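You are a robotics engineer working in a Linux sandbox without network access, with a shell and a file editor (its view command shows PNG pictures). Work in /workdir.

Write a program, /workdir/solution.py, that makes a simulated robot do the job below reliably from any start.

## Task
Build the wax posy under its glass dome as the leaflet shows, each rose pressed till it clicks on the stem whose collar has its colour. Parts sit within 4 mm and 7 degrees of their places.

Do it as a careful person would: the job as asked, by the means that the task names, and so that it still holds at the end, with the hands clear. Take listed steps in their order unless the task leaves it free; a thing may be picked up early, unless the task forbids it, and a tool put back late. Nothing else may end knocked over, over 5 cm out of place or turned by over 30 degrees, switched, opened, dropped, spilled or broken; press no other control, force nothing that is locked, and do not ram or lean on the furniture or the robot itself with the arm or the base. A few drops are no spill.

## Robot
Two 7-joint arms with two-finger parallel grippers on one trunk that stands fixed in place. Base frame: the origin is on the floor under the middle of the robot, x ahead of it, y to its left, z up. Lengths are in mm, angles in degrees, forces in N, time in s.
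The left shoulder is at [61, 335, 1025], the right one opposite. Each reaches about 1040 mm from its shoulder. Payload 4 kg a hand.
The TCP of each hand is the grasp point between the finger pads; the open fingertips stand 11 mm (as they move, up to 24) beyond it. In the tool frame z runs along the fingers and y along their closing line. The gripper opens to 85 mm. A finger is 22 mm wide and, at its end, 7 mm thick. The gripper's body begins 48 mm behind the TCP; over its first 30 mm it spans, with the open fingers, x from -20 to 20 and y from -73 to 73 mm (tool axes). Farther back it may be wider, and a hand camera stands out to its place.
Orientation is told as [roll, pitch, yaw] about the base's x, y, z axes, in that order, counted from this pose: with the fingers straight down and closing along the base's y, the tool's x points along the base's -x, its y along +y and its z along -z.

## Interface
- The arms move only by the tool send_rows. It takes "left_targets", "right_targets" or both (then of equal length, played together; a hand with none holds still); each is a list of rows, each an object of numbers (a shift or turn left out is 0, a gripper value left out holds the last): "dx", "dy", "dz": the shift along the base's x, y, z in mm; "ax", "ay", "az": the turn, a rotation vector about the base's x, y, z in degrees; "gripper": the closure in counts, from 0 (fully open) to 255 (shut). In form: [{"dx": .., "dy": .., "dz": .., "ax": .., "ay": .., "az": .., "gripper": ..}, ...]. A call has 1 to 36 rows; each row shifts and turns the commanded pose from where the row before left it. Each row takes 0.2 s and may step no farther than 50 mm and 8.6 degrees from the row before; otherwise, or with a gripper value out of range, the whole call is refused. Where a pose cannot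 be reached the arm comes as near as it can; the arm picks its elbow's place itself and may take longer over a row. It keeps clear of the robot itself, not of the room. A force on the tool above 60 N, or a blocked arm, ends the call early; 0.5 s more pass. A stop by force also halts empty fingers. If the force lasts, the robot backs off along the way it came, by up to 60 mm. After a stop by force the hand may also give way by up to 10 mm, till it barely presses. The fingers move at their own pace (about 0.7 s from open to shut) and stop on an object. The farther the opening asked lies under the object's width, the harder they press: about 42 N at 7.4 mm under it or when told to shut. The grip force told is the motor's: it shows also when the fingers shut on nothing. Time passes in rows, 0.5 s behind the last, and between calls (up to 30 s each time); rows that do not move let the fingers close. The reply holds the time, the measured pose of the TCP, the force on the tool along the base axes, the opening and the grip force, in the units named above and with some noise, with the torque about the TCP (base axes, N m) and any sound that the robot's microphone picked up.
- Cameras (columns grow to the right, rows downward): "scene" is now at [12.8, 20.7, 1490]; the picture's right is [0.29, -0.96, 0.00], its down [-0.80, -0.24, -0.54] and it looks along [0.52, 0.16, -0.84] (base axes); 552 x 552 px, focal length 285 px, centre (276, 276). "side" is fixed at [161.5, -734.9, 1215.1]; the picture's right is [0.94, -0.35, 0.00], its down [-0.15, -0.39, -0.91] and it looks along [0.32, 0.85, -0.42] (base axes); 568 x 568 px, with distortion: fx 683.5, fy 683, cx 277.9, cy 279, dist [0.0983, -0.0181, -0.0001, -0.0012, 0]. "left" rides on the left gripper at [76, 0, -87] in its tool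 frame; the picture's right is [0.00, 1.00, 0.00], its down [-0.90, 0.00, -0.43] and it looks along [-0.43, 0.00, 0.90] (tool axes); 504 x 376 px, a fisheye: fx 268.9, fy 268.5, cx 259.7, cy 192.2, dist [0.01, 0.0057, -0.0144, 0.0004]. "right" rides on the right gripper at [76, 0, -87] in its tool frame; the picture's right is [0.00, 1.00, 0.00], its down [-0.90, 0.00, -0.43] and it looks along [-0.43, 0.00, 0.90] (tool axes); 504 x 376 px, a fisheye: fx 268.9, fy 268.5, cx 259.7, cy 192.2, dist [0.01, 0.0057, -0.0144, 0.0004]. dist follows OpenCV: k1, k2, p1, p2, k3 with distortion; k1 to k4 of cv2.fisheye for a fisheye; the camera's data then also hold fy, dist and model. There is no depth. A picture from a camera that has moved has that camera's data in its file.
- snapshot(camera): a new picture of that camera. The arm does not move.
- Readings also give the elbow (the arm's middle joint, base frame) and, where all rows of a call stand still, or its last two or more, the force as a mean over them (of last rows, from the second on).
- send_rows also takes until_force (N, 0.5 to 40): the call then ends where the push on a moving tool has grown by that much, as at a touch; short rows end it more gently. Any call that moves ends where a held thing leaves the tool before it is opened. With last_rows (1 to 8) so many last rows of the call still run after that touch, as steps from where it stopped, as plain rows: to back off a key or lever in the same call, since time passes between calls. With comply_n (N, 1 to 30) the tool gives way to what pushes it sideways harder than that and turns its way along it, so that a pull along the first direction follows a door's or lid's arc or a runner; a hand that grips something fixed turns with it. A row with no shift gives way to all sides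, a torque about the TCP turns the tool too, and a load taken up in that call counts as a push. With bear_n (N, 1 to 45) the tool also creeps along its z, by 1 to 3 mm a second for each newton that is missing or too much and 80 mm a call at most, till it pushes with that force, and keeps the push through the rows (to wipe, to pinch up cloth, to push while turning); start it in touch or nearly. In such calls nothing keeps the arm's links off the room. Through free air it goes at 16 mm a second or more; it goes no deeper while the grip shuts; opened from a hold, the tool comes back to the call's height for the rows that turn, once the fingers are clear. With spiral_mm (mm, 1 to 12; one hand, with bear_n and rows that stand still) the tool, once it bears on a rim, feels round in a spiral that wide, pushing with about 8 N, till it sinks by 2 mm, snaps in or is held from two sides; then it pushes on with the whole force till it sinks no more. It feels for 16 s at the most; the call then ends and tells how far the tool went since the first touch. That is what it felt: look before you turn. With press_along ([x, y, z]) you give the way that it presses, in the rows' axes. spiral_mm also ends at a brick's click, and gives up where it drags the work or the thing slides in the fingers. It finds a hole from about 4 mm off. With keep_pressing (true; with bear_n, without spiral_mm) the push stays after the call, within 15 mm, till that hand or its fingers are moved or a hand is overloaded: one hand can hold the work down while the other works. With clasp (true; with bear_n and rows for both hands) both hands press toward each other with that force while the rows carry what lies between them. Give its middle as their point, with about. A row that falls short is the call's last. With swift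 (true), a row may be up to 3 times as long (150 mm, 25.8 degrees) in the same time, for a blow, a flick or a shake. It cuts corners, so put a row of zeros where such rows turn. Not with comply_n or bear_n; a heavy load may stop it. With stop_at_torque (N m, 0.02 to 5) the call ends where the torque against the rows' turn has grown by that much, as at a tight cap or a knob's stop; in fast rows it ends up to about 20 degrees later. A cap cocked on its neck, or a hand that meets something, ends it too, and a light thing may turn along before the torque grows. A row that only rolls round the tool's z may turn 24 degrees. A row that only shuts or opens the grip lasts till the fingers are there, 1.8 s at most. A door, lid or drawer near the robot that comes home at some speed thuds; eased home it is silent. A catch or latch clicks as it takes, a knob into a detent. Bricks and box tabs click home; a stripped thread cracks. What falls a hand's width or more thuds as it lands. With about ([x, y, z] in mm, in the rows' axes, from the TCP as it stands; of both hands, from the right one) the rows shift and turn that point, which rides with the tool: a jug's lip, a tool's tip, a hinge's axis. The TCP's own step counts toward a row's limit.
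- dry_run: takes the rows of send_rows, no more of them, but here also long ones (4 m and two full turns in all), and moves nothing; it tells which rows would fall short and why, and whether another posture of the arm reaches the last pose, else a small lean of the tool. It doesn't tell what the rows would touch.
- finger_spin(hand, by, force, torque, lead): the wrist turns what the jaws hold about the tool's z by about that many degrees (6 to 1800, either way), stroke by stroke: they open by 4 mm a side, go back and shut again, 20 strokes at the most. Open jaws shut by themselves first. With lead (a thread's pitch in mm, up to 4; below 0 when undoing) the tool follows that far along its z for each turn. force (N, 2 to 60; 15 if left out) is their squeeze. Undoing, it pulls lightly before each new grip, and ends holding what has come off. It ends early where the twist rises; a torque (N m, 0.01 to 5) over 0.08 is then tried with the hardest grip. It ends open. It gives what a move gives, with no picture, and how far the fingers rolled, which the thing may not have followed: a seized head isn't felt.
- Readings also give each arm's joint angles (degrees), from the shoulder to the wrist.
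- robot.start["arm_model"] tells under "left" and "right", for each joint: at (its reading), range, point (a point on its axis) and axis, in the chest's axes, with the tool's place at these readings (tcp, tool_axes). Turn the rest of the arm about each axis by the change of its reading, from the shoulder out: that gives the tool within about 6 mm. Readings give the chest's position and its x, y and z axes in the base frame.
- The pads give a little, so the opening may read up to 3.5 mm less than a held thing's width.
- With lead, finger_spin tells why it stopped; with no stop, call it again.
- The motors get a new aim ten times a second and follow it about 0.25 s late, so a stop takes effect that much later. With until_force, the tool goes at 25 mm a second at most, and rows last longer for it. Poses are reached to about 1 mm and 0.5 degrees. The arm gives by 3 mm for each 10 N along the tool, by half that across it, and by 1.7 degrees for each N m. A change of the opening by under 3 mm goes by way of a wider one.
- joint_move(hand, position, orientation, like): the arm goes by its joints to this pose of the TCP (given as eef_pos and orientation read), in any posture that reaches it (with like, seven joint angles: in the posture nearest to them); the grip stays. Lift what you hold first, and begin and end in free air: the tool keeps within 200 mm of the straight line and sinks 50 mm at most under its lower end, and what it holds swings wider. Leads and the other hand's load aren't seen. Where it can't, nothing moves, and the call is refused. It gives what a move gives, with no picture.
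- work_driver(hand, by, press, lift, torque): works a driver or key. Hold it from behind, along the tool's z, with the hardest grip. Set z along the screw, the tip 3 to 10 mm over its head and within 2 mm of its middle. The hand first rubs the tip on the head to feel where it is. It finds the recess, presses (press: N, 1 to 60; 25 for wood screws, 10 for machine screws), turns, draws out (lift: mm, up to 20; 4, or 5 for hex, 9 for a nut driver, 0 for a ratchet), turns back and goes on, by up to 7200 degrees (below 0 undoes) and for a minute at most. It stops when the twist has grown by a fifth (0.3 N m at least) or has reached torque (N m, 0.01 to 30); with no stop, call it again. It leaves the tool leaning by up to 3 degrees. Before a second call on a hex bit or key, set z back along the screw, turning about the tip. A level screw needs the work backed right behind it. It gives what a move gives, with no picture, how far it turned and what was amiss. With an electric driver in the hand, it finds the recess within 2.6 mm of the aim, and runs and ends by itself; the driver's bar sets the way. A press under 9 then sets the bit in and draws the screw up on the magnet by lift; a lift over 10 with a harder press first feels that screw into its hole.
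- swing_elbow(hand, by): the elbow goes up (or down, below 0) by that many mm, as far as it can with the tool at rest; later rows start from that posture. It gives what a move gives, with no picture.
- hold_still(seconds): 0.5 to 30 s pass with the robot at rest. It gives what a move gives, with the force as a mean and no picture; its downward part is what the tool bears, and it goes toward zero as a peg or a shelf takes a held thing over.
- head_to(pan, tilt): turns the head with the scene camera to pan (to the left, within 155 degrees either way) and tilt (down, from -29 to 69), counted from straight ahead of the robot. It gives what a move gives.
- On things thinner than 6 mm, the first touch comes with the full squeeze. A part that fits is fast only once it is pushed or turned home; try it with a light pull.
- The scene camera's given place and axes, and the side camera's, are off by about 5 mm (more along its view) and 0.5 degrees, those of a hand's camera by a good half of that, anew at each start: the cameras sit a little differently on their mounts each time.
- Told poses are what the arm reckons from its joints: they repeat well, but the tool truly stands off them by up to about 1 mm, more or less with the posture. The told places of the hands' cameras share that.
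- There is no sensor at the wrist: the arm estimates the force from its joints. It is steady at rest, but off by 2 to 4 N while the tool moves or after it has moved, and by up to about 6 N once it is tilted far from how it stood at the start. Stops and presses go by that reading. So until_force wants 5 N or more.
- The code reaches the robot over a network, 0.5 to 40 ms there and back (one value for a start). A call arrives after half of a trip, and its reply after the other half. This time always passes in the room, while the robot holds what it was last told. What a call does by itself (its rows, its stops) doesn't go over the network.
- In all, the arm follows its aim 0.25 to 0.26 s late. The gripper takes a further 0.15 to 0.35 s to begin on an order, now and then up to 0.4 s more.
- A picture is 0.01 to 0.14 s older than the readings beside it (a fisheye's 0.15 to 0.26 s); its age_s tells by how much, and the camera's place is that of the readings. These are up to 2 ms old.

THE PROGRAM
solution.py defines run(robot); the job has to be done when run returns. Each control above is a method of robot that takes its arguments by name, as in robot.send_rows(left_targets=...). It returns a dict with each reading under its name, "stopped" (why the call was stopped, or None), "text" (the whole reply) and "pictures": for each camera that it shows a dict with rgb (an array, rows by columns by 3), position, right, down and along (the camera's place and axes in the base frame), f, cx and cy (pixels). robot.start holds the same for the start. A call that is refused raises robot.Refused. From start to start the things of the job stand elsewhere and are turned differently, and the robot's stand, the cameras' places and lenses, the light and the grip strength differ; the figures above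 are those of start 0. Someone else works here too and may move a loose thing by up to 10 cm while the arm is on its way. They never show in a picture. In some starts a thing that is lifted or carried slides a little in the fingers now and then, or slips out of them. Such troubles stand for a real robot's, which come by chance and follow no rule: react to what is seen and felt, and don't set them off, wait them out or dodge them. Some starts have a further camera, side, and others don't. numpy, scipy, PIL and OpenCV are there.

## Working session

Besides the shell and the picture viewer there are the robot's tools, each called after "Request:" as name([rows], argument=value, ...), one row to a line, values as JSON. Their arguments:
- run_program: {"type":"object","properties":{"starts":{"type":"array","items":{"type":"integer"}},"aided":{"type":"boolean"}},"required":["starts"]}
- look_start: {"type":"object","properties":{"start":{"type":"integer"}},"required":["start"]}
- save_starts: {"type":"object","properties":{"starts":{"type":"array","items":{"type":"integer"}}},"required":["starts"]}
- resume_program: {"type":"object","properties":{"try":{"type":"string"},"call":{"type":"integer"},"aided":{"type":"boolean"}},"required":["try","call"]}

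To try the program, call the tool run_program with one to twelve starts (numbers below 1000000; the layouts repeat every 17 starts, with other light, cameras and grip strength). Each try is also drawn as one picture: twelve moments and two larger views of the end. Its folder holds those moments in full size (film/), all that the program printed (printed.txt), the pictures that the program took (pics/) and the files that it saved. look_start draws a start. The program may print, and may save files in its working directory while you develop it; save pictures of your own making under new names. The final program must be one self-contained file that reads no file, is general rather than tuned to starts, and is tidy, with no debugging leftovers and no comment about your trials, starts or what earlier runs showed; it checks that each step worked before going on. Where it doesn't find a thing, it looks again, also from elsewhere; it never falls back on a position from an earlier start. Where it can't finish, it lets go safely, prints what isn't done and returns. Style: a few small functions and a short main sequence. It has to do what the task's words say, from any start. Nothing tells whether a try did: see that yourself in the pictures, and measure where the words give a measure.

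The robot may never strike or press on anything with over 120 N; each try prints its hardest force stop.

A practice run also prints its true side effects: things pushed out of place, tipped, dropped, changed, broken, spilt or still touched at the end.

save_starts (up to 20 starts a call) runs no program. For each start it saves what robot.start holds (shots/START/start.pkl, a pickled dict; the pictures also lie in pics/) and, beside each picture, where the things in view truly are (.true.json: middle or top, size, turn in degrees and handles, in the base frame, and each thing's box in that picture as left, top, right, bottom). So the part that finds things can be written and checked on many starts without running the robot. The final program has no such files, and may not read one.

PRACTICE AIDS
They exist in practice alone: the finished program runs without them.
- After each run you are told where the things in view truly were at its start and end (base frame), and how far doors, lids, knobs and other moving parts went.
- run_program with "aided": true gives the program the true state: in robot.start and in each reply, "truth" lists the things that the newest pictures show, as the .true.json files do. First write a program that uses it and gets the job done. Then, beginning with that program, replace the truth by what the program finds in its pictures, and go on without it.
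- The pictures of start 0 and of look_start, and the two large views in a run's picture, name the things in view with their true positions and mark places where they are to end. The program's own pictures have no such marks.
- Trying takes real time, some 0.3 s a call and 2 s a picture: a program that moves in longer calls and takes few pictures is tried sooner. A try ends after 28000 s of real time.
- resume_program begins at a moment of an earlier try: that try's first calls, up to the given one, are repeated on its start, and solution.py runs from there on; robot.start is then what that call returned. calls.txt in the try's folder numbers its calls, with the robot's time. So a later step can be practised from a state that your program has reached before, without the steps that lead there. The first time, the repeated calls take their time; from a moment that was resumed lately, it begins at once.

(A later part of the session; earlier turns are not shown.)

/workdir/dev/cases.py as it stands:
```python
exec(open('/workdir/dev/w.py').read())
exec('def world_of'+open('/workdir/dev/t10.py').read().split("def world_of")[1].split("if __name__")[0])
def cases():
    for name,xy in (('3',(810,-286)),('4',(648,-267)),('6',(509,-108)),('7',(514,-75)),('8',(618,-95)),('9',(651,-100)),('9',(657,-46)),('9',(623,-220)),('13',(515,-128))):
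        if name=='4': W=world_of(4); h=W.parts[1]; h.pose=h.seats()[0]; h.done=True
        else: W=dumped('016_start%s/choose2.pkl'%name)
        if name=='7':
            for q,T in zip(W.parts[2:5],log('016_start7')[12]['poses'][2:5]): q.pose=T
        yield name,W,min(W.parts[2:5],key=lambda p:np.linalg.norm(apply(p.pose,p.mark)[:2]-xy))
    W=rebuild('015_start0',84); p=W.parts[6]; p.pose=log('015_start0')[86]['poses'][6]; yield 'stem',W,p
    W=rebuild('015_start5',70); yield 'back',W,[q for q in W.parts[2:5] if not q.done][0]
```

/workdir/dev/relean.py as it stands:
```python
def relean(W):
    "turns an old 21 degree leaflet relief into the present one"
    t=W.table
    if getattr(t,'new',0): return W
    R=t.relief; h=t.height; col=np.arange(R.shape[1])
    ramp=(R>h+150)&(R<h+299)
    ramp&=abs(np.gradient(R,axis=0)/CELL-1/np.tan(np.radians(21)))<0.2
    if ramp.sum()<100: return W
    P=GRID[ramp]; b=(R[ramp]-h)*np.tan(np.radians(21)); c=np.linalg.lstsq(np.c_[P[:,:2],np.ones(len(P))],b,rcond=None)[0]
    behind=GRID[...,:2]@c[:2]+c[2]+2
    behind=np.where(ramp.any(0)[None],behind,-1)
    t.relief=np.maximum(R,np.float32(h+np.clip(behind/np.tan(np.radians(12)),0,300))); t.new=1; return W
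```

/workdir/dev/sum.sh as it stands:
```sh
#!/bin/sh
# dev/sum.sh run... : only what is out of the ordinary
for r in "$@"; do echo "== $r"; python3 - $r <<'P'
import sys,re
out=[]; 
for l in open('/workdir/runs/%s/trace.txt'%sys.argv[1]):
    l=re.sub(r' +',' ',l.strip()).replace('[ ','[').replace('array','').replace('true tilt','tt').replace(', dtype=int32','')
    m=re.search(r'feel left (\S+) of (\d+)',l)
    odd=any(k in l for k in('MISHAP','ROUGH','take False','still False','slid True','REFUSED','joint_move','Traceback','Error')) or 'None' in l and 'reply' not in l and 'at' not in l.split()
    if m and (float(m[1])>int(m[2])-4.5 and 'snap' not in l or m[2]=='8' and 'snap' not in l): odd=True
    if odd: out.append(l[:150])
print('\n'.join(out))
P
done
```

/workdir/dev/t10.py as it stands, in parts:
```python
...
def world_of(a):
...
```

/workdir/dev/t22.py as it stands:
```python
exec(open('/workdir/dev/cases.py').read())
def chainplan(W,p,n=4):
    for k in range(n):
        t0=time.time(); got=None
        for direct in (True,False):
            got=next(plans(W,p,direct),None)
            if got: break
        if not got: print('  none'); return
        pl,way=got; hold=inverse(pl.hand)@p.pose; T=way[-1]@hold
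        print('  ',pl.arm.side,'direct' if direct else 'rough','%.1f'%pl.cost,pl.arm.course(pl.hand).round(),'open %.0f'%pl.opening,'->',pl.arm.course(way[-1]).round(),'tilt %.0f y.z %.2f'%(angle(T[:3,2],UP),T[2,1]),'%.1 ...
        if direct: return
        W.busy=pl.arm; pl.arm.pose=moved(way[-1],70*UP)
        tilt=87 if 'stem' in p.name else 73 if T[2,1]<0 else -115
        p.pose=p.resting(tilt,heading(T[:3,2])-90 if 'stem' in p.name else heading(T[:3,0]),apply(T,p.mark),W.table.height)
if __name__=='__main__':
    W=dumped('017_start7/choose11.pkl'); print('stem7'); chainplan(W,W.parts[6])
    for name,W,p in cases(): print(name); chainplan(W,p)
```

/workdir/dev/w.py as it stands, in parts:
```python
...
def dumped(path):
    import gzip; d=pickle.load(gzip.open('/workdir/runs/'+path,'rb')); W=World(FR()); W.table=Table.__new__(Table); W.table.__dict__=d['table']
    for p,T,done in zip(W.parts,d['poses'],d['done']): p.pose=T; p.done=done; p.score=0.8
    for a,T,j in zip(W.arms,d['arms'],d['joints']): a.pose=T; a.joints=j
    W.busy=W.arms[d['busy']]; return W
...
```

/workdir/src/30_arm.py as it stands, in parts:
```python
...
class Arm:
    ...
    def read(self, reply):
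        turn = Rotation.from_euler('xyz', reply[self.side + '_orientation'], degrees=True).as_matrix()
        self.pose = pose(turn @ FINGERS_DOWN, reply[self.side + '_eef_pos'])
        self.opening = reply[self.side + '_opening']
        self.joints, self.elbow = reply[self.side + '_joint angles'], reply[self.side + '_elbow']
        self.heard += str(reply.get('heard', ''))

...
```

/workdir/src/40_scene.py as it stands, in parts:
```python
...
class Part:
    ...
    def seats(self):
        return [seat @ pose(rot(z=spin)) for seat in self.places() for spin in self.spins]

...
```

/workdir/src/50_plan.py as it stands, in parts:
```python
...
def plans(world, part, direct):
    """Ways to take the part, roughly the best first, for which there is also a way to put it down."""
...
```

```bash
cd /workdir; sed -i 's/+c\[2\]+2/+c[2]+4/' dev/relean.py; cat > dev/t26.py <<'E'
src=open('/workdir/dev/t22.py').read().split("if __name__=='__main__':\n    W=dumped")[0]; exec(src)
exec(open('/workdir/dev/relean.py').read())
if sys.argv[1]=='a':
    W=relean(dumped('017_start7/choose11.pkl')); print('stem7'); chainplan(W,W.parts[6])
    for name,W,p in cases(): print(name); chainplan(relean(W),p)
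else:
    # stems in the worst order, for every layout
    for a in range(17):
        W=relean(world_of(a)); out=[]
        for p in W.parts[1:5]: p.pose=p.seats()[0]; p.done=True
        for p in W.parts[5:9][::-1]:
            r=next(plans(W,p,True),None); out.append('%s %s'%(p.name[:3],r and '%.1f'%r[0].cost))
            p.pose=p.seats()[0]; p.done=True
        print(a,out,flush=True)
E
(python3 dev/t26.py a > /tmp/a.txt 2>&1 &) ; python3 dev/t26.py b; sleep 100; cat /tmp/a.txt
```

```text
0 ['whi 1.8', 'pin 1.8', 'red 1.8', 'yel 1.9']
1 ['whi 1.7', 'pin 1.8', 'red 1.7', 'yel 1.8']
2 ['whi 1.8', 'pin 1.9', 'red 1.8', 'yel 1.9']
3 ['whi 2.0', 'pin 3.2', 'red 2.0', 'yel 2.2']
4 ['whi 1.7', 'pin 1.8', 'red 1.7', 'yel 1.8']
5 ['whi 1.8', 'pin 1.8', 'red 1.8', 'yel 1.9']
6 ['whi 1.7', 'pin 1.8', 'red 1.7', 'yel 1.8']
7 ['whi 1.8', 'pin 1.8', 'red 1.7', 'yel 1.8']
8 ['whi 1.8', 'pin 1.8', 'red 1.7', 'yel 1.9']
9 ['whi 1.8', 'pin 1.9', 'red 1.8', 'yel 1.9']
10 ['whi 1.9', 'pin 3.7', 'red 1.9', 'yel 2.0']
11 ['whi 1.8', 'pin 1.8', 'red 1.7', 'yel 1.7']
12 ['whi 1.7', 'pin 1.8', 'red 1.7', 'yel 1.8']
13 ['whi 1.7', 'pin 1.7', 'red 1.6', 'yel 2.0']
14 ['whi 1.8', 'pin None', 'red 1.8', 'yel 1.9']
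15 ['whi 1.7', 'pin 1.8', 'red 1.7', 'yel 1.8']
16 ['whi 1.8', 'pin 1.8', 'red 1.7', 'yel 1.8']
stem7
   right rough 25.1 [516.  61. 762. -30.  -8. -13.] open 67 -> [ 338.  195.  763. -170.   -3.   -0.] tilt 87 y.z -0.96 7.1s
   left direct 7.4 [340. 223. 761.  90. -59.  -0.] open 23 -> [431. 111. 821.  75.  27.  -7.] tilt 0 y.z 0.00 0.1s
3
   right rough 17.7 [ 804. -308.  761. -120.   52.  -30.] open 38 -> [ 627.  181.  767. -184.   -2.  -55.] tilt 73 y.z -0.96 7.3s
   left direct 7.2 [630. 174. 765. 210.  19. -32.] open 36 -> [614.  72. 815.  60.  31. -18.] tilt 0 y.z -0.00 0.1s
4
   right rough 12.2 [ 655. -274.  769.  -28.    3.  -19.] open 35 -> [487. 178. 770. -62.  -8. -18.] tilt 73 y.z -0.96 9.4s
   right direct 4.6 [495. 172. 765. -60.  25.  15.] open 36 -> [461.  31. 811. -60. -38. -22.] tilt 0 y.z -0.00 0.1s
6
   right rough 7.9 [ 497. -109.  771.    0.    0.   15.] open 36 -> [342. -33. 770. -66.  25.  12.] tilt 73 y.z -0.96 9.8s
   right direct 2.9 [ 333.  -18.  764. -240.  -39.  -23.] open 36 -> [ 423.   50.  814. -180.    0.   28.] tilt 0 y.z -0.00 0.1s
7
   right rough 9.0 [508. -63. 775. -60.  13.   8.] open 36 -> [335. 182. 767.  12. -12.  16.] tilt 73 y.z -0.96 8.0s
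   right direct 3.8 [ 326.  180.  762. -180.   -0.  -45.] open 36 -> [463.  76. 814. -60. -24. -14.] tilt 0 y.z -0.00 0.1s
8
   left rough 23.8 [610. -94. 766.   0.   0. -30.] open 59 -> [388. 150. 767.  39.  19. -12.] tilt 73 y.z -0.96 7.0s
   right direct 3.9 [410. 144. 765. -30.  19.  32.] open 36 -> [511.  29. 813. -60. -31. -18.] tilt 0 y.z -0.00 0.1s
9
   right rough 20.5 [ 656. -101.  765.   -0.    0.  -15.] open 57 -> [ 442.   89.  769. -273.   22.   11.] tilt 73 y.z -0.96 7.0s
   right direct 1.3 [ 418.   97.  763. -210.  -23.  -39.] open 36 -> [563.  27. 814. -59. -24. -14.] tilt 0 y.z -0.00 0.2s
9
   left rough 7.8 [653. -45. 768.  15.   8. -29.] open 36 -> [672. 402. 769. 260. -30.   5.] tilt 73 y.z -0.96 7.1s
   left direct 4.3 [670. 380. 766. 270.  29.  -0.] open 36 -> [561.  69. 811.  61.  38. -22.] tilt 0 y.z -0.00 0.1s
9
   right rough 1.7 [ 621. -212.  774.  -75.    0.    0.] open 36 -> [428.  95. 769. -63. -12.  -6.] tilt 73 y.z -0.96 6.9s
   right direct 3.6 [ 424.  100.  764. -240.  -32.  -19.] open 36 -> [562.  29. 813. -59. -31. -18.] tilt 0 y.z -0.00 0.1s
13
   right rough 5.5 [ 505. -123.  772. -182.  -12.  -15.] open 35 -> [ 405.  120.  769. -237.  -10.    8.] tilt 73 y.z -0.96 8.3s
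   right direct 3.5 [ 394.  130.  765. -240.  -32.  -19.] open 36 -> [463. -21. 813. -60. -31. -18.] tilt 0 y.z 0.00 0.1s
stem
   right rough 6.3 [499.  -0. 766.   0.   0.  15.] open 22 -> [ 340.  180.  767. -176.    1.  -15.] tilt 87 y.z -1.00 6.9s
   right direct 5.4 [ 327.  180.  761. -180.   -0.  -59.] open 23 -> [ 443.  116.  821. -242.   25.   13.] tilt 0 y.z 0.00 0.1s
back
   right rough 21.4 [298. 144. 768. -60. -13.  -8.] open 29 -> [317. 180. 769.   1.   0. -15.] tilt 115 y.z 0.91 6.3s
   right rough 17.7 [ 304.  180.  763. -180.   -0.  -60.] open 27 -> [305. 180. 788.  -0.  -0. -60.] tilt 125 y.z -0.82 10.2s
   right rough 1.1 [341. 180. 768.   0.   0.   0.] open 36 -> [ 339.  180.  769. -180.    0.    0.] tilt 73 y.z -0.96 10.0s
   right direct 2.8 [ 326.  180.  764. -180.   -0.  -45.] open 36 -> [ 425.  102.  814. -181.    0.   28.] tilt 0 y.z -0.00 0.0s
```

Request:
run_program(starts=[7,1,2,10,11,15,16], aided=true)

```text
start 7: the program ran to its end; ended at 1213 s after 1058 calls; force stops 0; side effects: none; picture: runs/021_start7/film.png
truly, at the start (base frame, mm): green stem holder middle [343.0, 327.0, 756.0], turned 86.0 degrees; short stem middle [449.0, -34.0, 771.0], turned -90.0 degrees; medium stem middle [449.0, -114.0, 777.0], turned -90.0 degrees; long stem middle [449.0, -74.0, 784.0], turned -90.0 degrees; tall stem middle [449.0, -154.0, 798.0], turned -90.0 degrees; wax leaf middle [289.0, 96.0, 743.0], turned 116.0 degrees; wax leaf middle [514.0, -75.0, 755.0], turned 12.0 degrees; wax leaf middle [591.0, -215.0, 743.0], turned 114.0 degrees; glass dome middle [494.0, 271.0, 831.0], turned -96.0 degrees; yellow wax rose middle [270.0, -1.0, 757.0], turned -105.0 degrees; red wax rose middle [338.0, 21.0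, 757.0], turned -9.0 degrees; pink wax rose middle [429.0, -220.0, 757.0], turned 0.0 degrees; white wax rose middle [312.0, -196.0, 757.0], turned -42.0 degrees; leaflet middle [634.0, 70.0, 888.0], turned -90.0 degrees; stem rest middle [449.0, -94.0, 752.0], turned -90.0 degrees; walnut base middle [450.0, 100.0, 753.0], turned -90.0 degrees
truly, at the end (base frame, mm): green stem holder middle [451.0, 100.0, 774.0], turned 31.0 degrees; short stem middle [437.0, 75.0, 785.0], turned -120.0 degrees; medium stem middle [436.0, 125.0, 791.0], turned 170.0 degrees; long stem middle [479.0, 101.0, 798.0], turned -44.0 degrees; tall stem middle [451.0, 100.0, 812.0], turned -44.0 degrees; wax leaf middle [411.0, 99.0, 787.0], turned 91.0 degrees; wax leaf middle [470.0, 135.0, 787.0], turned -29.0 degrees; wax leaf middle [471.0, 66.0, 787.0], turned -149.0 degrees; glass dome middle [450.0, 101.0, 849.0], turned -96.0 degrees; yellow wax rose middle [437.0, 75.0, 815.0], turned -30.0 degrees; red wax rose middle [436.0, 125.0, 828.0], turned 5.0 degrees; pink wax rose middle [477.0, 103.0, 841.0], turned 75.0 degrees; white wax rose middle [451.0, 101.0, 870.0], turned 48.0 degrees; brass wick pin middle [520.0, 617.0, 807.0], turned -90.0 degrees; black centring cap middle [425.0, 595.0, 748.0], turned -99.0 degrees; red collar middle [330.0, 620.0, 747.0], turned -76.0 degrees
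Looking round again, as the left arm was stopped: stopped in row 6 (left hand): the held thing left the tool; the commanded pose is now the measured one.
The posy stands under its dome.
t=1213

start 1: the program ran to its end; ended at 923 s after 788 calls; force stops 0; side effects: none; picture: runs/021_start1/film.png
truly, at the start (base frame, mm): green stem holder middle [309.0, 73.0, 756.0], turned 164.0 degrees; short stem middle [460.0, -67.0, 771.0], turned -91.0 degrees; medium stem middle [459.0, -147.0, 777.0], turned -91.0 degrees; long stem middle [460.0, -107.0, 784.0], turned -91.0 degrees; tall stem middle [458.0, -187.0, 798.0], turned -91.0 degrees; wax leaf middle [414.0, -246.0, 743.0], turned 17.0 degrees; wax leaf middle [417.0, 215.0, 743.0], turned 20.0 degrees; wax leaf middle [528.0, -27.0, 743.0], turned -8.0 degrees; glass dome middle [431.0, 387.0, 831.0], turned -145.0 degrees; yellow wax rose middle [632.0, -255.0, 757.0], turned -63.0 degrees; red wax rose middle [317.0, -23.0, 757.0], turned 163.0 degrees; pink wax rose middle [330.0, -249.0, 757.0], turned -52.0 degrees; white wax rose middle [490.0, 259.0, 757.0], turned -36.0 degrees; stem rest middle [459.0, -127.0, 752.0], turned -91.0 degrees; rose rest middle [350.0, -140.0, 749.0], turned -90.0 degrees; leaflet middle [632.0, 9.0, 888.0], turned -87.0 degrees
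truly, at the end (base frame, mm): green stem holder middle [450.0, 51.0, 774.0], turned 151.0 degrees; short stem middle [436.0, 25.0, 785.0], turned 180.0 degrees; medium stem middle [435.0, 75.0, 792.0], turned -166.0 degrees; long stem middle [480.0, 50.0, 798.0], turned -106.0 degrees; tall stem middle [449.0, 51.0, 812.0], turned -90.0 degrees; wax leaf middle [410.0, 50.0, 787.0], turned 91.0 degrees; wax leaf middle [470.0, 16.0, 787.0], turned -149.0 degrees; wax leaf middle [469.0, 85.0, 787.0], turned -29.0 degrees; glass dome middle [449.0, 50.0, 849.0], turned -145.0 degrees; yellow wax rose middle [436.0, 25.0, 815.0], turned -19.0 degrees; red wax rose middle [434.0, 73.0, 828.0], turned 119.0 degrees; pink wax rose middle [483.0, 49.0, 841.0], turned -97.0 degrees; white wax rose middle [448.0, 53.0, 870.0], turned -96.0 degrees; brass wick pin middle [520.0, 567.0, 807.0], turned -90.0 degrees; black centring cap middle [425.0, 545.0, 748.0], turned -99.0 degrees; red collar middle [330.0, 570.0, 747.0], turned -76.0 degrees
Looking round again, as the leaf is no longer held.
The posy stands under its dome.
t=923

start 2: the program ran to its end; ended at 873 s after 787 calls; force stops 0; side effects: none; picture: runs/021_start2/film.png
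truly, at the start (base frame, mm): green stem holder middle [419.0, 199.0, 756.0], turned -180.0 degrees; short stem middle [560.0, -85.0, 771.0], turned -90.0 degrees; medium stem middle [560.0, -165.0, 777.0], turned -90.0 degrees; long stem middle [560.0, -125.0, 784.0], turned -90.0 degrees; tall stem middle [560.0, -205.0, 798.0], turned -90.0 degrees; wax leaf middle [611.0, -275.0, 743.0], turned -132.0 degrees; wax leaf middle [643.0, -228.0, 743.0], turned 21.0 degrees; wax leaf middle [431.0, 93.0, 743.0], turned -15.0 degrees; glass dome middle [570.0, 217.0, 831.0], turned 164.0 degrees; yellow wax rose middle [454.0, -274.0, 757.0], turned 13.0 degrees; red wax rose middle [459.0, -190.0, 767.0], turned 50.0 degrees; pink wax rose middle [418.0, -34.0, 757.0], turned -164.0 degrees; white wax rose middle [377.0, -159.0, 757.0], turned 8.0 degrees; walnut base middle [550.0, 50.0, 753.0], turned -90.0 degrees; leaflet middle [739.0, 38.0, 888.0], turned -91.0 degrees; rose rest middle [459.0, -172.0, 749.0], turned -98.0 degrees
truly, at the end (base frame, mm): green stem holder middle [551.0, 50.0, 774.0], turned 151.0 degrees; short stem middle [537.0, 25.0, 785.0], turned -106.0 degrees; medium stem middle [536.0, 74.0, 792.0], turned 91.0 degrees; long stem middle [581.0, 50.0, 798.0], turned -38.0 degrees; tall stem middle [550.0, 51.0, 812.0], turned -20.0 degrees; wax leaf middle [571.0, 16.0, 787.0], turned -149.0 degrees; wax leaf middle [511.0, 49.0, 787.0], turned 91.0 degrees; wax leaf middle [570.0, 85.0, 787.0], turned -29.0 degrees; glass dome middle [551.0, 51.0, 849.0], turned 169.0 degrees; yellow wax rose middle [537.0, 25.0, 815.0], turned -137.0 degrees; red wax rose middle [535.0, 72.0, 828.0], turned 35.0 degrees; pink wax rose middle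 [582.0, 49.0, 841.0], turned 31.0 degrees; white wax rose middle [550.0, 52.0, 870.0], turned 83.0 degrees; red collar middle [430.0, 570.0, 747.0], turned -76.0 degrees; black centring cap middle [525.0, 545.0, 748.0], turned -99.0 degrees; brass wick pin middle [620.0, 567.0, 807.0], turned -90.0 degrees
Looking round again, as the pink stem is no longer held.
The posy stands under its dome.
t=873

start 10: the program ran to its end; ended at 982 s after 834 calls; force stops 0; side effects: none; picture: runs/021_start10/film.png
truly, at the start (base frame, mm): green stem holder middle [429.0, 107.0, 756.0], turned 166.0 degrees; short stem middle [610.0, -85.0, 771.0], turned -90.0 degrees; medium stem middle [610.0, -165.0, 777.0], turned -90.0 degrees; long stem middle [610.0, -125.0, 784.0], turned -90.0 degrees; tall stem middle [610.0, -205.0, 798.0], turned -90.0 degrees; wax leaf middle [704.0, -230.0, 743.0], turned 97.0 degrees; wax leaf middle [806.0, -267.0, 743.0], turned -154.0 degrees; wax leaf middle [707.0, -265.0, 743.0], turned -81.0 degrees; glass dome middle [613.0, 248.0, 831.0], turned 23.0 degrees; yellow wax rose middle [445.0, 9.0, 757.0], turned -135.0 degrees; red wax rose middle [436.0, -232.0, 757.0], turned 68.0 degrees; pink wax rose middle [443.0, -128.0, 767.0], turned 166.0 degrees; white wax rose middle [507.0, -247.0, 757.0], turned 11.0 degrees; walnut base middle [600.0, 50.0, 753.0], turned -90.0 degrees; rose rest middle [495.0, -136.0, 749.0], turned -91.0 degrees; stem rest middle [610.0, -145.0, 752.0], turned -90.0 degrees
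truly, at the end (base frame, mm): green stem holder middle [600.0, 51.0, 774.0], turned 150.0 degrees; short stem middle [585.0, 26.0, 785.0], turned -90.0 degrees; medium stem middle [585.0, 75.0, 791.0], turned 76.0 degrees; long stem middle [629.0, 51.0, 798.0], turned -119.0 degrees; tall stem middle [600.0, 51.0, 812.0], turned -104.0 degrees; wax leaf middle [620.0, 16.0, 787.0], turned -150.0 degrees; wax leaf middle [560.0, 50.0, 787.0], turned 90.0 degrees; wax leaf middle [619.0, 85.0, 787.0], turned -30.0 degrees; glass dome middle [600.0, 51.0, 849.0], turned -36.0 degrees; yellow wax rose middle [586.0, 26.0, 815.0], turned -165.0 degrees; red wax rose middle [585.0, 75.0, 828.0], turned 38.0 degrees; pink wax rose middle [629.0, 51.0, 841.0], turned 15.0 degrees; white wax rose middle [601.0, 52.0, 870.0], turned 86.0 degrees; red collar middle [480.0, 570.0, 747.0], turned -76.0 degrees; black centring cap middle [575.0, 545.0, 748.0], turned -99.0 degrees; brass wick pin middle [670.0, 567.0, 807.0], turned -90.0 degrees
The posy stands under its dome.
t=982

start 11: the program ran to its end; ended at 735 s after 689 calls; force stops 0; side effects: none; picture: runs/021_start11/film.png
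truly, at the start (base frame, mm): green stem holder middle [426.0, 131.0, 756.0], turned -89.0 degrees; short stem middle [539.0, -176.0, 771.0], turned -84.0 degrees; medium stem middle [548.0, -255.0, 777.0], turned -84.0 degrees; long stem middle [544.0, -215.0, 784.0], turned -84.0 degrees; tall stem middle [553.0, -295.0, 798.0], turned -84.0 degrees; wax leaf middle [416.0, -66.0, 743.0], turned 124.0 degrees; wax leaf middle [440.0, -370.0, 743.0], turned -136.0 degrees; wax leaf middle [508.0, -367.0, 743.0], turned -105.0 degrees; glass dome middle [598.0, 110.0, 831.0], turned 89.0 degrees; yellow wax rose middle [396.0, 39.0, 757.0], turned -102.0 degrees; red wax rose middle [395.0, -111.0, 757.0], turned 159.0 degrees; pink wax rose middle [455.0, -250.0, 767.0], turned -76.0 degrees; white wax rose middle [472.0, -174.0, 757.0], turned -48.0 degrees; stem rest middle [546.0, -235.0, 752.0], turned -84.0 degrees; rose rest middle [429.0, -242.0, 749.0], turned -88.0 degrees; leaf rest middle [625.0, -235.0, 751.0], turned -90.0 degrees
truly, at the end (base frame, mm): green stem holder middle [550.0, -49.0, 774.0], turned -91.0 degrees; short stem middle [535.0, -73.0, 785.0], turned -129.0 degrees; medium stem middle [536.0, -24.0, 791.0], turned 111.0 degrees; long stem middle [579.0, -49.0, 798.0], turned -99.0 degrees; tall stem middle [550.0, -48.0, 812.0], turned -84.0 degrees; wax leaf middle [510.0, -48.0, 787.0], turned 89.0 degrees; wax leaf middle [569.0, -83.0, 787.0], turned -151.0 degrees; wax leaf middle [570.0, -14.0, 787.0], turned -31.0 degrees; glass dome middle [550.0, -50.0, 849.0], turned 30.0 degrees; yellow wax rose middle [535.0, -73.0, 815.0], turned -147.0 degrees; red wax rose middle [536.0, -25.0, 828.0], turned 129.0 degrees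; pink wax rose middle [579.0, -49.0, 841.0], turned -61.0 degrees; white wax rose middle [550.0, -48.0, 870.0], turned -77.0 degrees; red collar middle [430.0, 470.0, 747.0], turned -76.0 degrees; clear mould half middle [462.0, 733.0, 782.0], turned -78.0 degrees; mould foot middle [550.0, 590.0, 754.0], turned -90.0 degrees
The posy stands under its dome.
t=735

start 15: the program ran to its end; ended at 762 s after 740 calls; force stops 0; side effects: none; picture: runs/021_start15/film.png
truly, at the start (base frame, mm): green stem holder middle [322.0, 308.0, 756.0], turned -82.0 degrees; short stem middle [410.0, -35.0, 771.0], turned -90.0 degrees; medium stem middle [410.0, -115.0, 777.0], turned -90.0 degrees; long stem middle [410.0, -75.0, 784.0], turned -90.0 degrees; tall stem middle [410.0, -155.0, 798.0], turned -90.0 degrees; wax leaf middle [339.0, 228.0, 743.0], turned -69.0 degrees; wax leaf middle [334.0, -229.0, 743.0], turned -86.0 degrees; wax leaf middle [469.0, -184.0, 743.0], turned 51.0 degrees; glass dome middle [480.0, 405.0, 831.0], turned -30.0 degrees; yellow wax rose middle [258.0, 181.0, 757.0], turned 107.0 degrees; red wax rose middle [246.0, 38.0, 757.0], turned 12.0 degrees; pink wax rose middle [243.0, -206.0, 757.0], turned 120.0 degrees; white wax rose middle [296.0, -139.0, 767.0], turned 11.0 degrees; leaf rest middle [475.0, -85.0, 751.0], turned -90.0 degrees; stem rest middle [410.0, -95.0, 752.0], turned -90.0 degrees; leaflet middle [573.0, 79.0, 888.0], turned -90.0 degrees
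truly, at the end (base frame, mm): green stem holder middle [399.0, 101.0, 774.0], turned -90.0 degrees; short stem middle [385.0, 76.0, 785.0], turned -179.0 degrees; medium stem middle [384.0, 127.0, 792.0], turned 134.0 degrees; long stem middle [428.0, 102.0, 798.0], turned -107.0 degrees; tall stem middle [400.0, 101.0, 812.0], turned -118.0 degrees; wax leaf middle [419.0, 135.0, 787.0], turned -30.0 degrees; wax leaf middle [359.0, 101.0, 787.0], turned 90.0 degrees; wax leaf middle [419.0, 67.0, 787.0], turned -150.0 degrees; glass dome middle [400.0, 101.0, 849.0], turned -30.0 degrees; yellow wax rose middle [385.0, 76.0, 815.0], turned 48.0 degrees; red wax rose middle [383.0, 129.0, 828.0], turned -19.0 degrees; pink wax rose middle [428.0, 102.0, 841.0], turned 45.0 degrees; white wax rose middle [401.0, 101.0, 870.0], turned -34.0 degrees; black centring cap middle [375.0, 595.0, 748.0], turned -99.0 degrees; pin block middle [470.0, 615.0, 753.0], turned -90.0 degrees; red collar middle [280.0, 620.0, 747.0], turned -76.0 degrees
The posy stands under its dome.
t=762

start 16: the program ran to its end; ended at 859 s after 769 calls; force stops 0; side effects: none; picture: runs/021_start16/film.png
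truly, at the start (base frame, mm): green stem holder middle [360.0, 304.0, 756.0], turned -5.0 degrees; short stem middle [516.0, -101.0, 771.0], turned -89.0 degrees; medium stem middle [518.0, -181.0, 777.0], turned -89.0 degrees; long stem middle [517.0, -141.0, 784.0], turned -89.0 degrees; tall stem middle [518.0, -221.0, 798.0], turned -89.0 degrees; wax leaf middle [514.0, 203.0, 743.0], turned 111.0 degrees; wax leaf middle [485.0, -257.0, 743.0], turned -5.0 degrees; wax leaf middle [440.0, -277.0, 743.0], turned -156.0 degrees; glass dome middle [520.0, 343.0, 831.0], turned -167.0 degrees; yellow wax rose middle [358.0, -29.0, 757.0], turned 172.0 degrees; red wax rose middle [364.0, -249.0, 757.0], turned -132.0 degrees; pink wax rose middle [328.0, -89.0, 755.0], turned 21.0 degrees; white wax rose middle [361.0, 91.0, 757.0], turned -171.0 degrees; stem rest middle [517.0, -161.0, 752.0], turned -89.0 degrees; leaf rest middle [575.0, -135.0, 751.0], turned -90.0 degrees; leaflet middle [685.0, 16.0, 888.0], turned -92.0 degrees
truly, at the end (base frame, mm): green stem holder middle [500.0, 49.0, 774.0], turned 28.0 degrees; short stem middle [485.0, 25.0, 785.0], turned -136.0 degrees; medium stem middle [485.0, 76.0, 792.0], turned -90.0 degrees; long stem middle [529.0, 50.0, 798.0], turned -91.0 degrees; tall stem middle [500.0, 50.0, 812.0], turned -44.0 degrees; wax leaf middle [460.0, 51.0, 787.0], turned 88.0 degrees; wax leaf middle [521.0, 83.0, 787.0], turned -32.0 degrees; wax leaf middle [519.0, 15.0, 787.0], turned -152.0 degrees; glass dome middle [500.0, 51.0, 849.0], turned -168.0 degrees; yellow wax rose middle [485.0, 25.0, 815.0], turned -39.0 degrees; red wax rose middle [484.0, 77.0, 828.0], turned -177.0 degrees; pink wax rose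 middle [529.0, 52.0, 841.0], turned 162.0 degrees; white wax rose middle [500.0, 50.0, 870.0], turned -171.0 degrees; red collar middle [380.0, 570.0, 747.0], turned -76.0 degrees; black centring cap middle [475.0, 545.0, 748.0], turned -99.0 degrees; pin block middle [570.0, 565.0, 753.0], turned -90.0 degrees
The posy stands under its dome.
t=859
```

```bash
cd /workdir; sh dev/sum.sh 021_start7 021_start1 021_start2 021_start10 021_start11 021_start15 021_start16
```

```text
== 021_start7
284.6 PLAN 3 leaf right ROUGH cost 3.9 [582. -219. 767.1 -165. 0. 0. ] open 36 lean 73 cpu 18.3
398.0 PLAN 5 leaf right ROUGH cost 14.7 [503.5 -68.7 771.4 -31.6 17.9 6.7] open 41 lean 98 cpu 14.0
438.2 feel left 19.4 of 11 xy [-0.4 -0.5] steps [3.1 0.8 1.5] Fz [1 3 4]
463.8 PLAN 6 leaf left ROUGH cost 3.2 [346.6 240.2 773.4 135. 10.6 10.6] open 36 lean 77 cpu 8.1
492.0 take False opening 36.0 F [1.2, -0.3, 0.4]
508.0 PLAN 7 leaf left ROUGH cost 3.3 [358.8 245.1 767.7 105. 14.5 3.9] open 36 lean 88 cpu 7.4
651.5 MISHAP the left arm was stopped: stopped in row 6 (left hand): the held thing left the tool; the commanded pose is now the measured one send<go<
838.9 PLAN 13 red stem left ROUGH cost 11.6 [463.8 -63. 777.8 75. 14.5 -3.9] open 22 lean 102 cpu 6.1
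903.6 PLAN 14 red stem right ROUGH cost 1.7 [339.6 178.4 765.1 -180. 0. 0. ] open 22 lean 87 cpu 9.1
== 021_start1
140.7 PLAN 2 leaf right ROUGH cost 2.1 [413. 222.6 768.8 -75. 14.5 3.9] open 36 lean 88 cpu 29.5
275.6 PLAN 4 leaf right ROUGH cost 2.2 [411.4 -235.7 768.2 -75. 0. 0. ] open 36 lean 73 cpu 21.9
322.0 MISHAP the leaf is no longer held send<go<travel (([339.4, 179.8, 793.6, -1. , 0.2, -0. ]), ([48, 54, -25, 74, 24, 56, 100]))
444.9 PLAN 6 leaf right ROUGH cost 4.8 [526.2 -25.7 767.6 -105. 14.5 -3.9] open 36 lean 88 cpu 8.6
== 021_start2
229.5 PLAN 3 leaf right ROUGH cost 2.8 [618.8 -281.2 768.1 -225. 0. 0. ] open 36 lean 73 cpu 18.7
332.1 PLAN 5 leaf right ROUGH cost 1.8 [640.7 -220.3 768.1 -75. 0. 0. ] open 36 lean 73 cpu 7.4
461.9 feel left 13.0 of 13 xy [-0.7 -0.1] steps [1.8 1.5] Fz [-1 2]
533.7 MISHAP the pink stem is no longer held send<go<travel (([561.2, -131.2, 985.6, -254.9, 19.5, 5.3]), ([9, 34, -1, 73, -20, 74, -79]))
== 021_start10
120.9 still False score 0.13/0.93 moved [0. 0. 0.] at [428.7 107. 756.6] tilt 0 yaw 16 ERR [-52.3 -75. 0.6] tt 0 yaw 169.0
120.9 take False opening 28.8 F [1.2, -1.7, -0.8]
204.1 PLAN 3 leaf right ROUGH cost 7.9 [698. -269.4 769.4 -163.4 15.5 -11.1] open 31 lean 87 cpu 22.1
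288.7 PLAN 4 leaf left ROUGH cost 2.4 [451.6 211.1 768.4 105. 14.5 3.9] open 36 lean 88 cpu 25.6
421.1 PLAN 6 leaf right ROUGH cost 6.5 [709.2 -226.9 767.1 -165. 3.9 -14.5] open 34 lean 58 cpu 15.9
528.2 PLAN 8 leaf right ROUGH cost 9.9 [802.9 -271.5 765.2 -30. -15. -26. ] open 38 lean 98 cpu 4.7
== 021_start11
195.6 PLAN 3 leaf right ROUGH cost 1.3 [515.9 -369. 767.5 -195. 0. 0. ] open 36 lean 73 cpu 15.0
309.8 PLAN 5 leaf left ROUGH cost 1.5 [408.4 -71.9 767.5 30. 0. 0. ] open 36 lean 73 cpu 9.8
== 021_start15
222.9 take False opening 35.6 F [2.2, 2.4, -0.1]
289.7 PLAN 5 leaf right ROUGH cost 2.6 [343.8 -227.1 768.6 -180. 0. 15. ] open 36 lean 58 cpu 9.0
524.2 take False opening 22.3 F [-0.5, -2.3, 0.1]
619.7 feel left 9.1 of 8 xy [0.2 0.7] steps [1.1 0.3 0.4 0.2] Fz [6 9 13]
692.8 feel left 9.6 of 8 xy [0.6 0.2] steps [1.1 0.5 0.2 0.1] Fz [5 8 11]
701.8 feel left 10.5 of 8 xy [-0.2 0.7] steps [0.2 0.5 -0. ] Fz [4 7 10]
== 021_start16
188.5 PLAN 3 leaf right ROUGH cost 3.2 [504.6 198.8 768.8 -165. 3.9 -14.5] open 36 lean 58 cpu 19.5
316.2 PLAN 5 leaf right ROUGH cost 5.0 [485.6 -260.4 768.1 -270. 30. -0. ] open 36 lean 103 cpu 9.1
659.2 PLAN 13 pink rose left ROUGH cost 1.4 [322.1 -88.6 775.3 180. 0. 0. ] open 51 lean 60 cpu 6.3
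697.9 feel left -0.7 of 8 xy [-0.5 0.2] steps [2.6 2.5 2.7 2.3 2.7 2.2 3.3 2.2 2.1 2.8] Fz [2 2 1]
```

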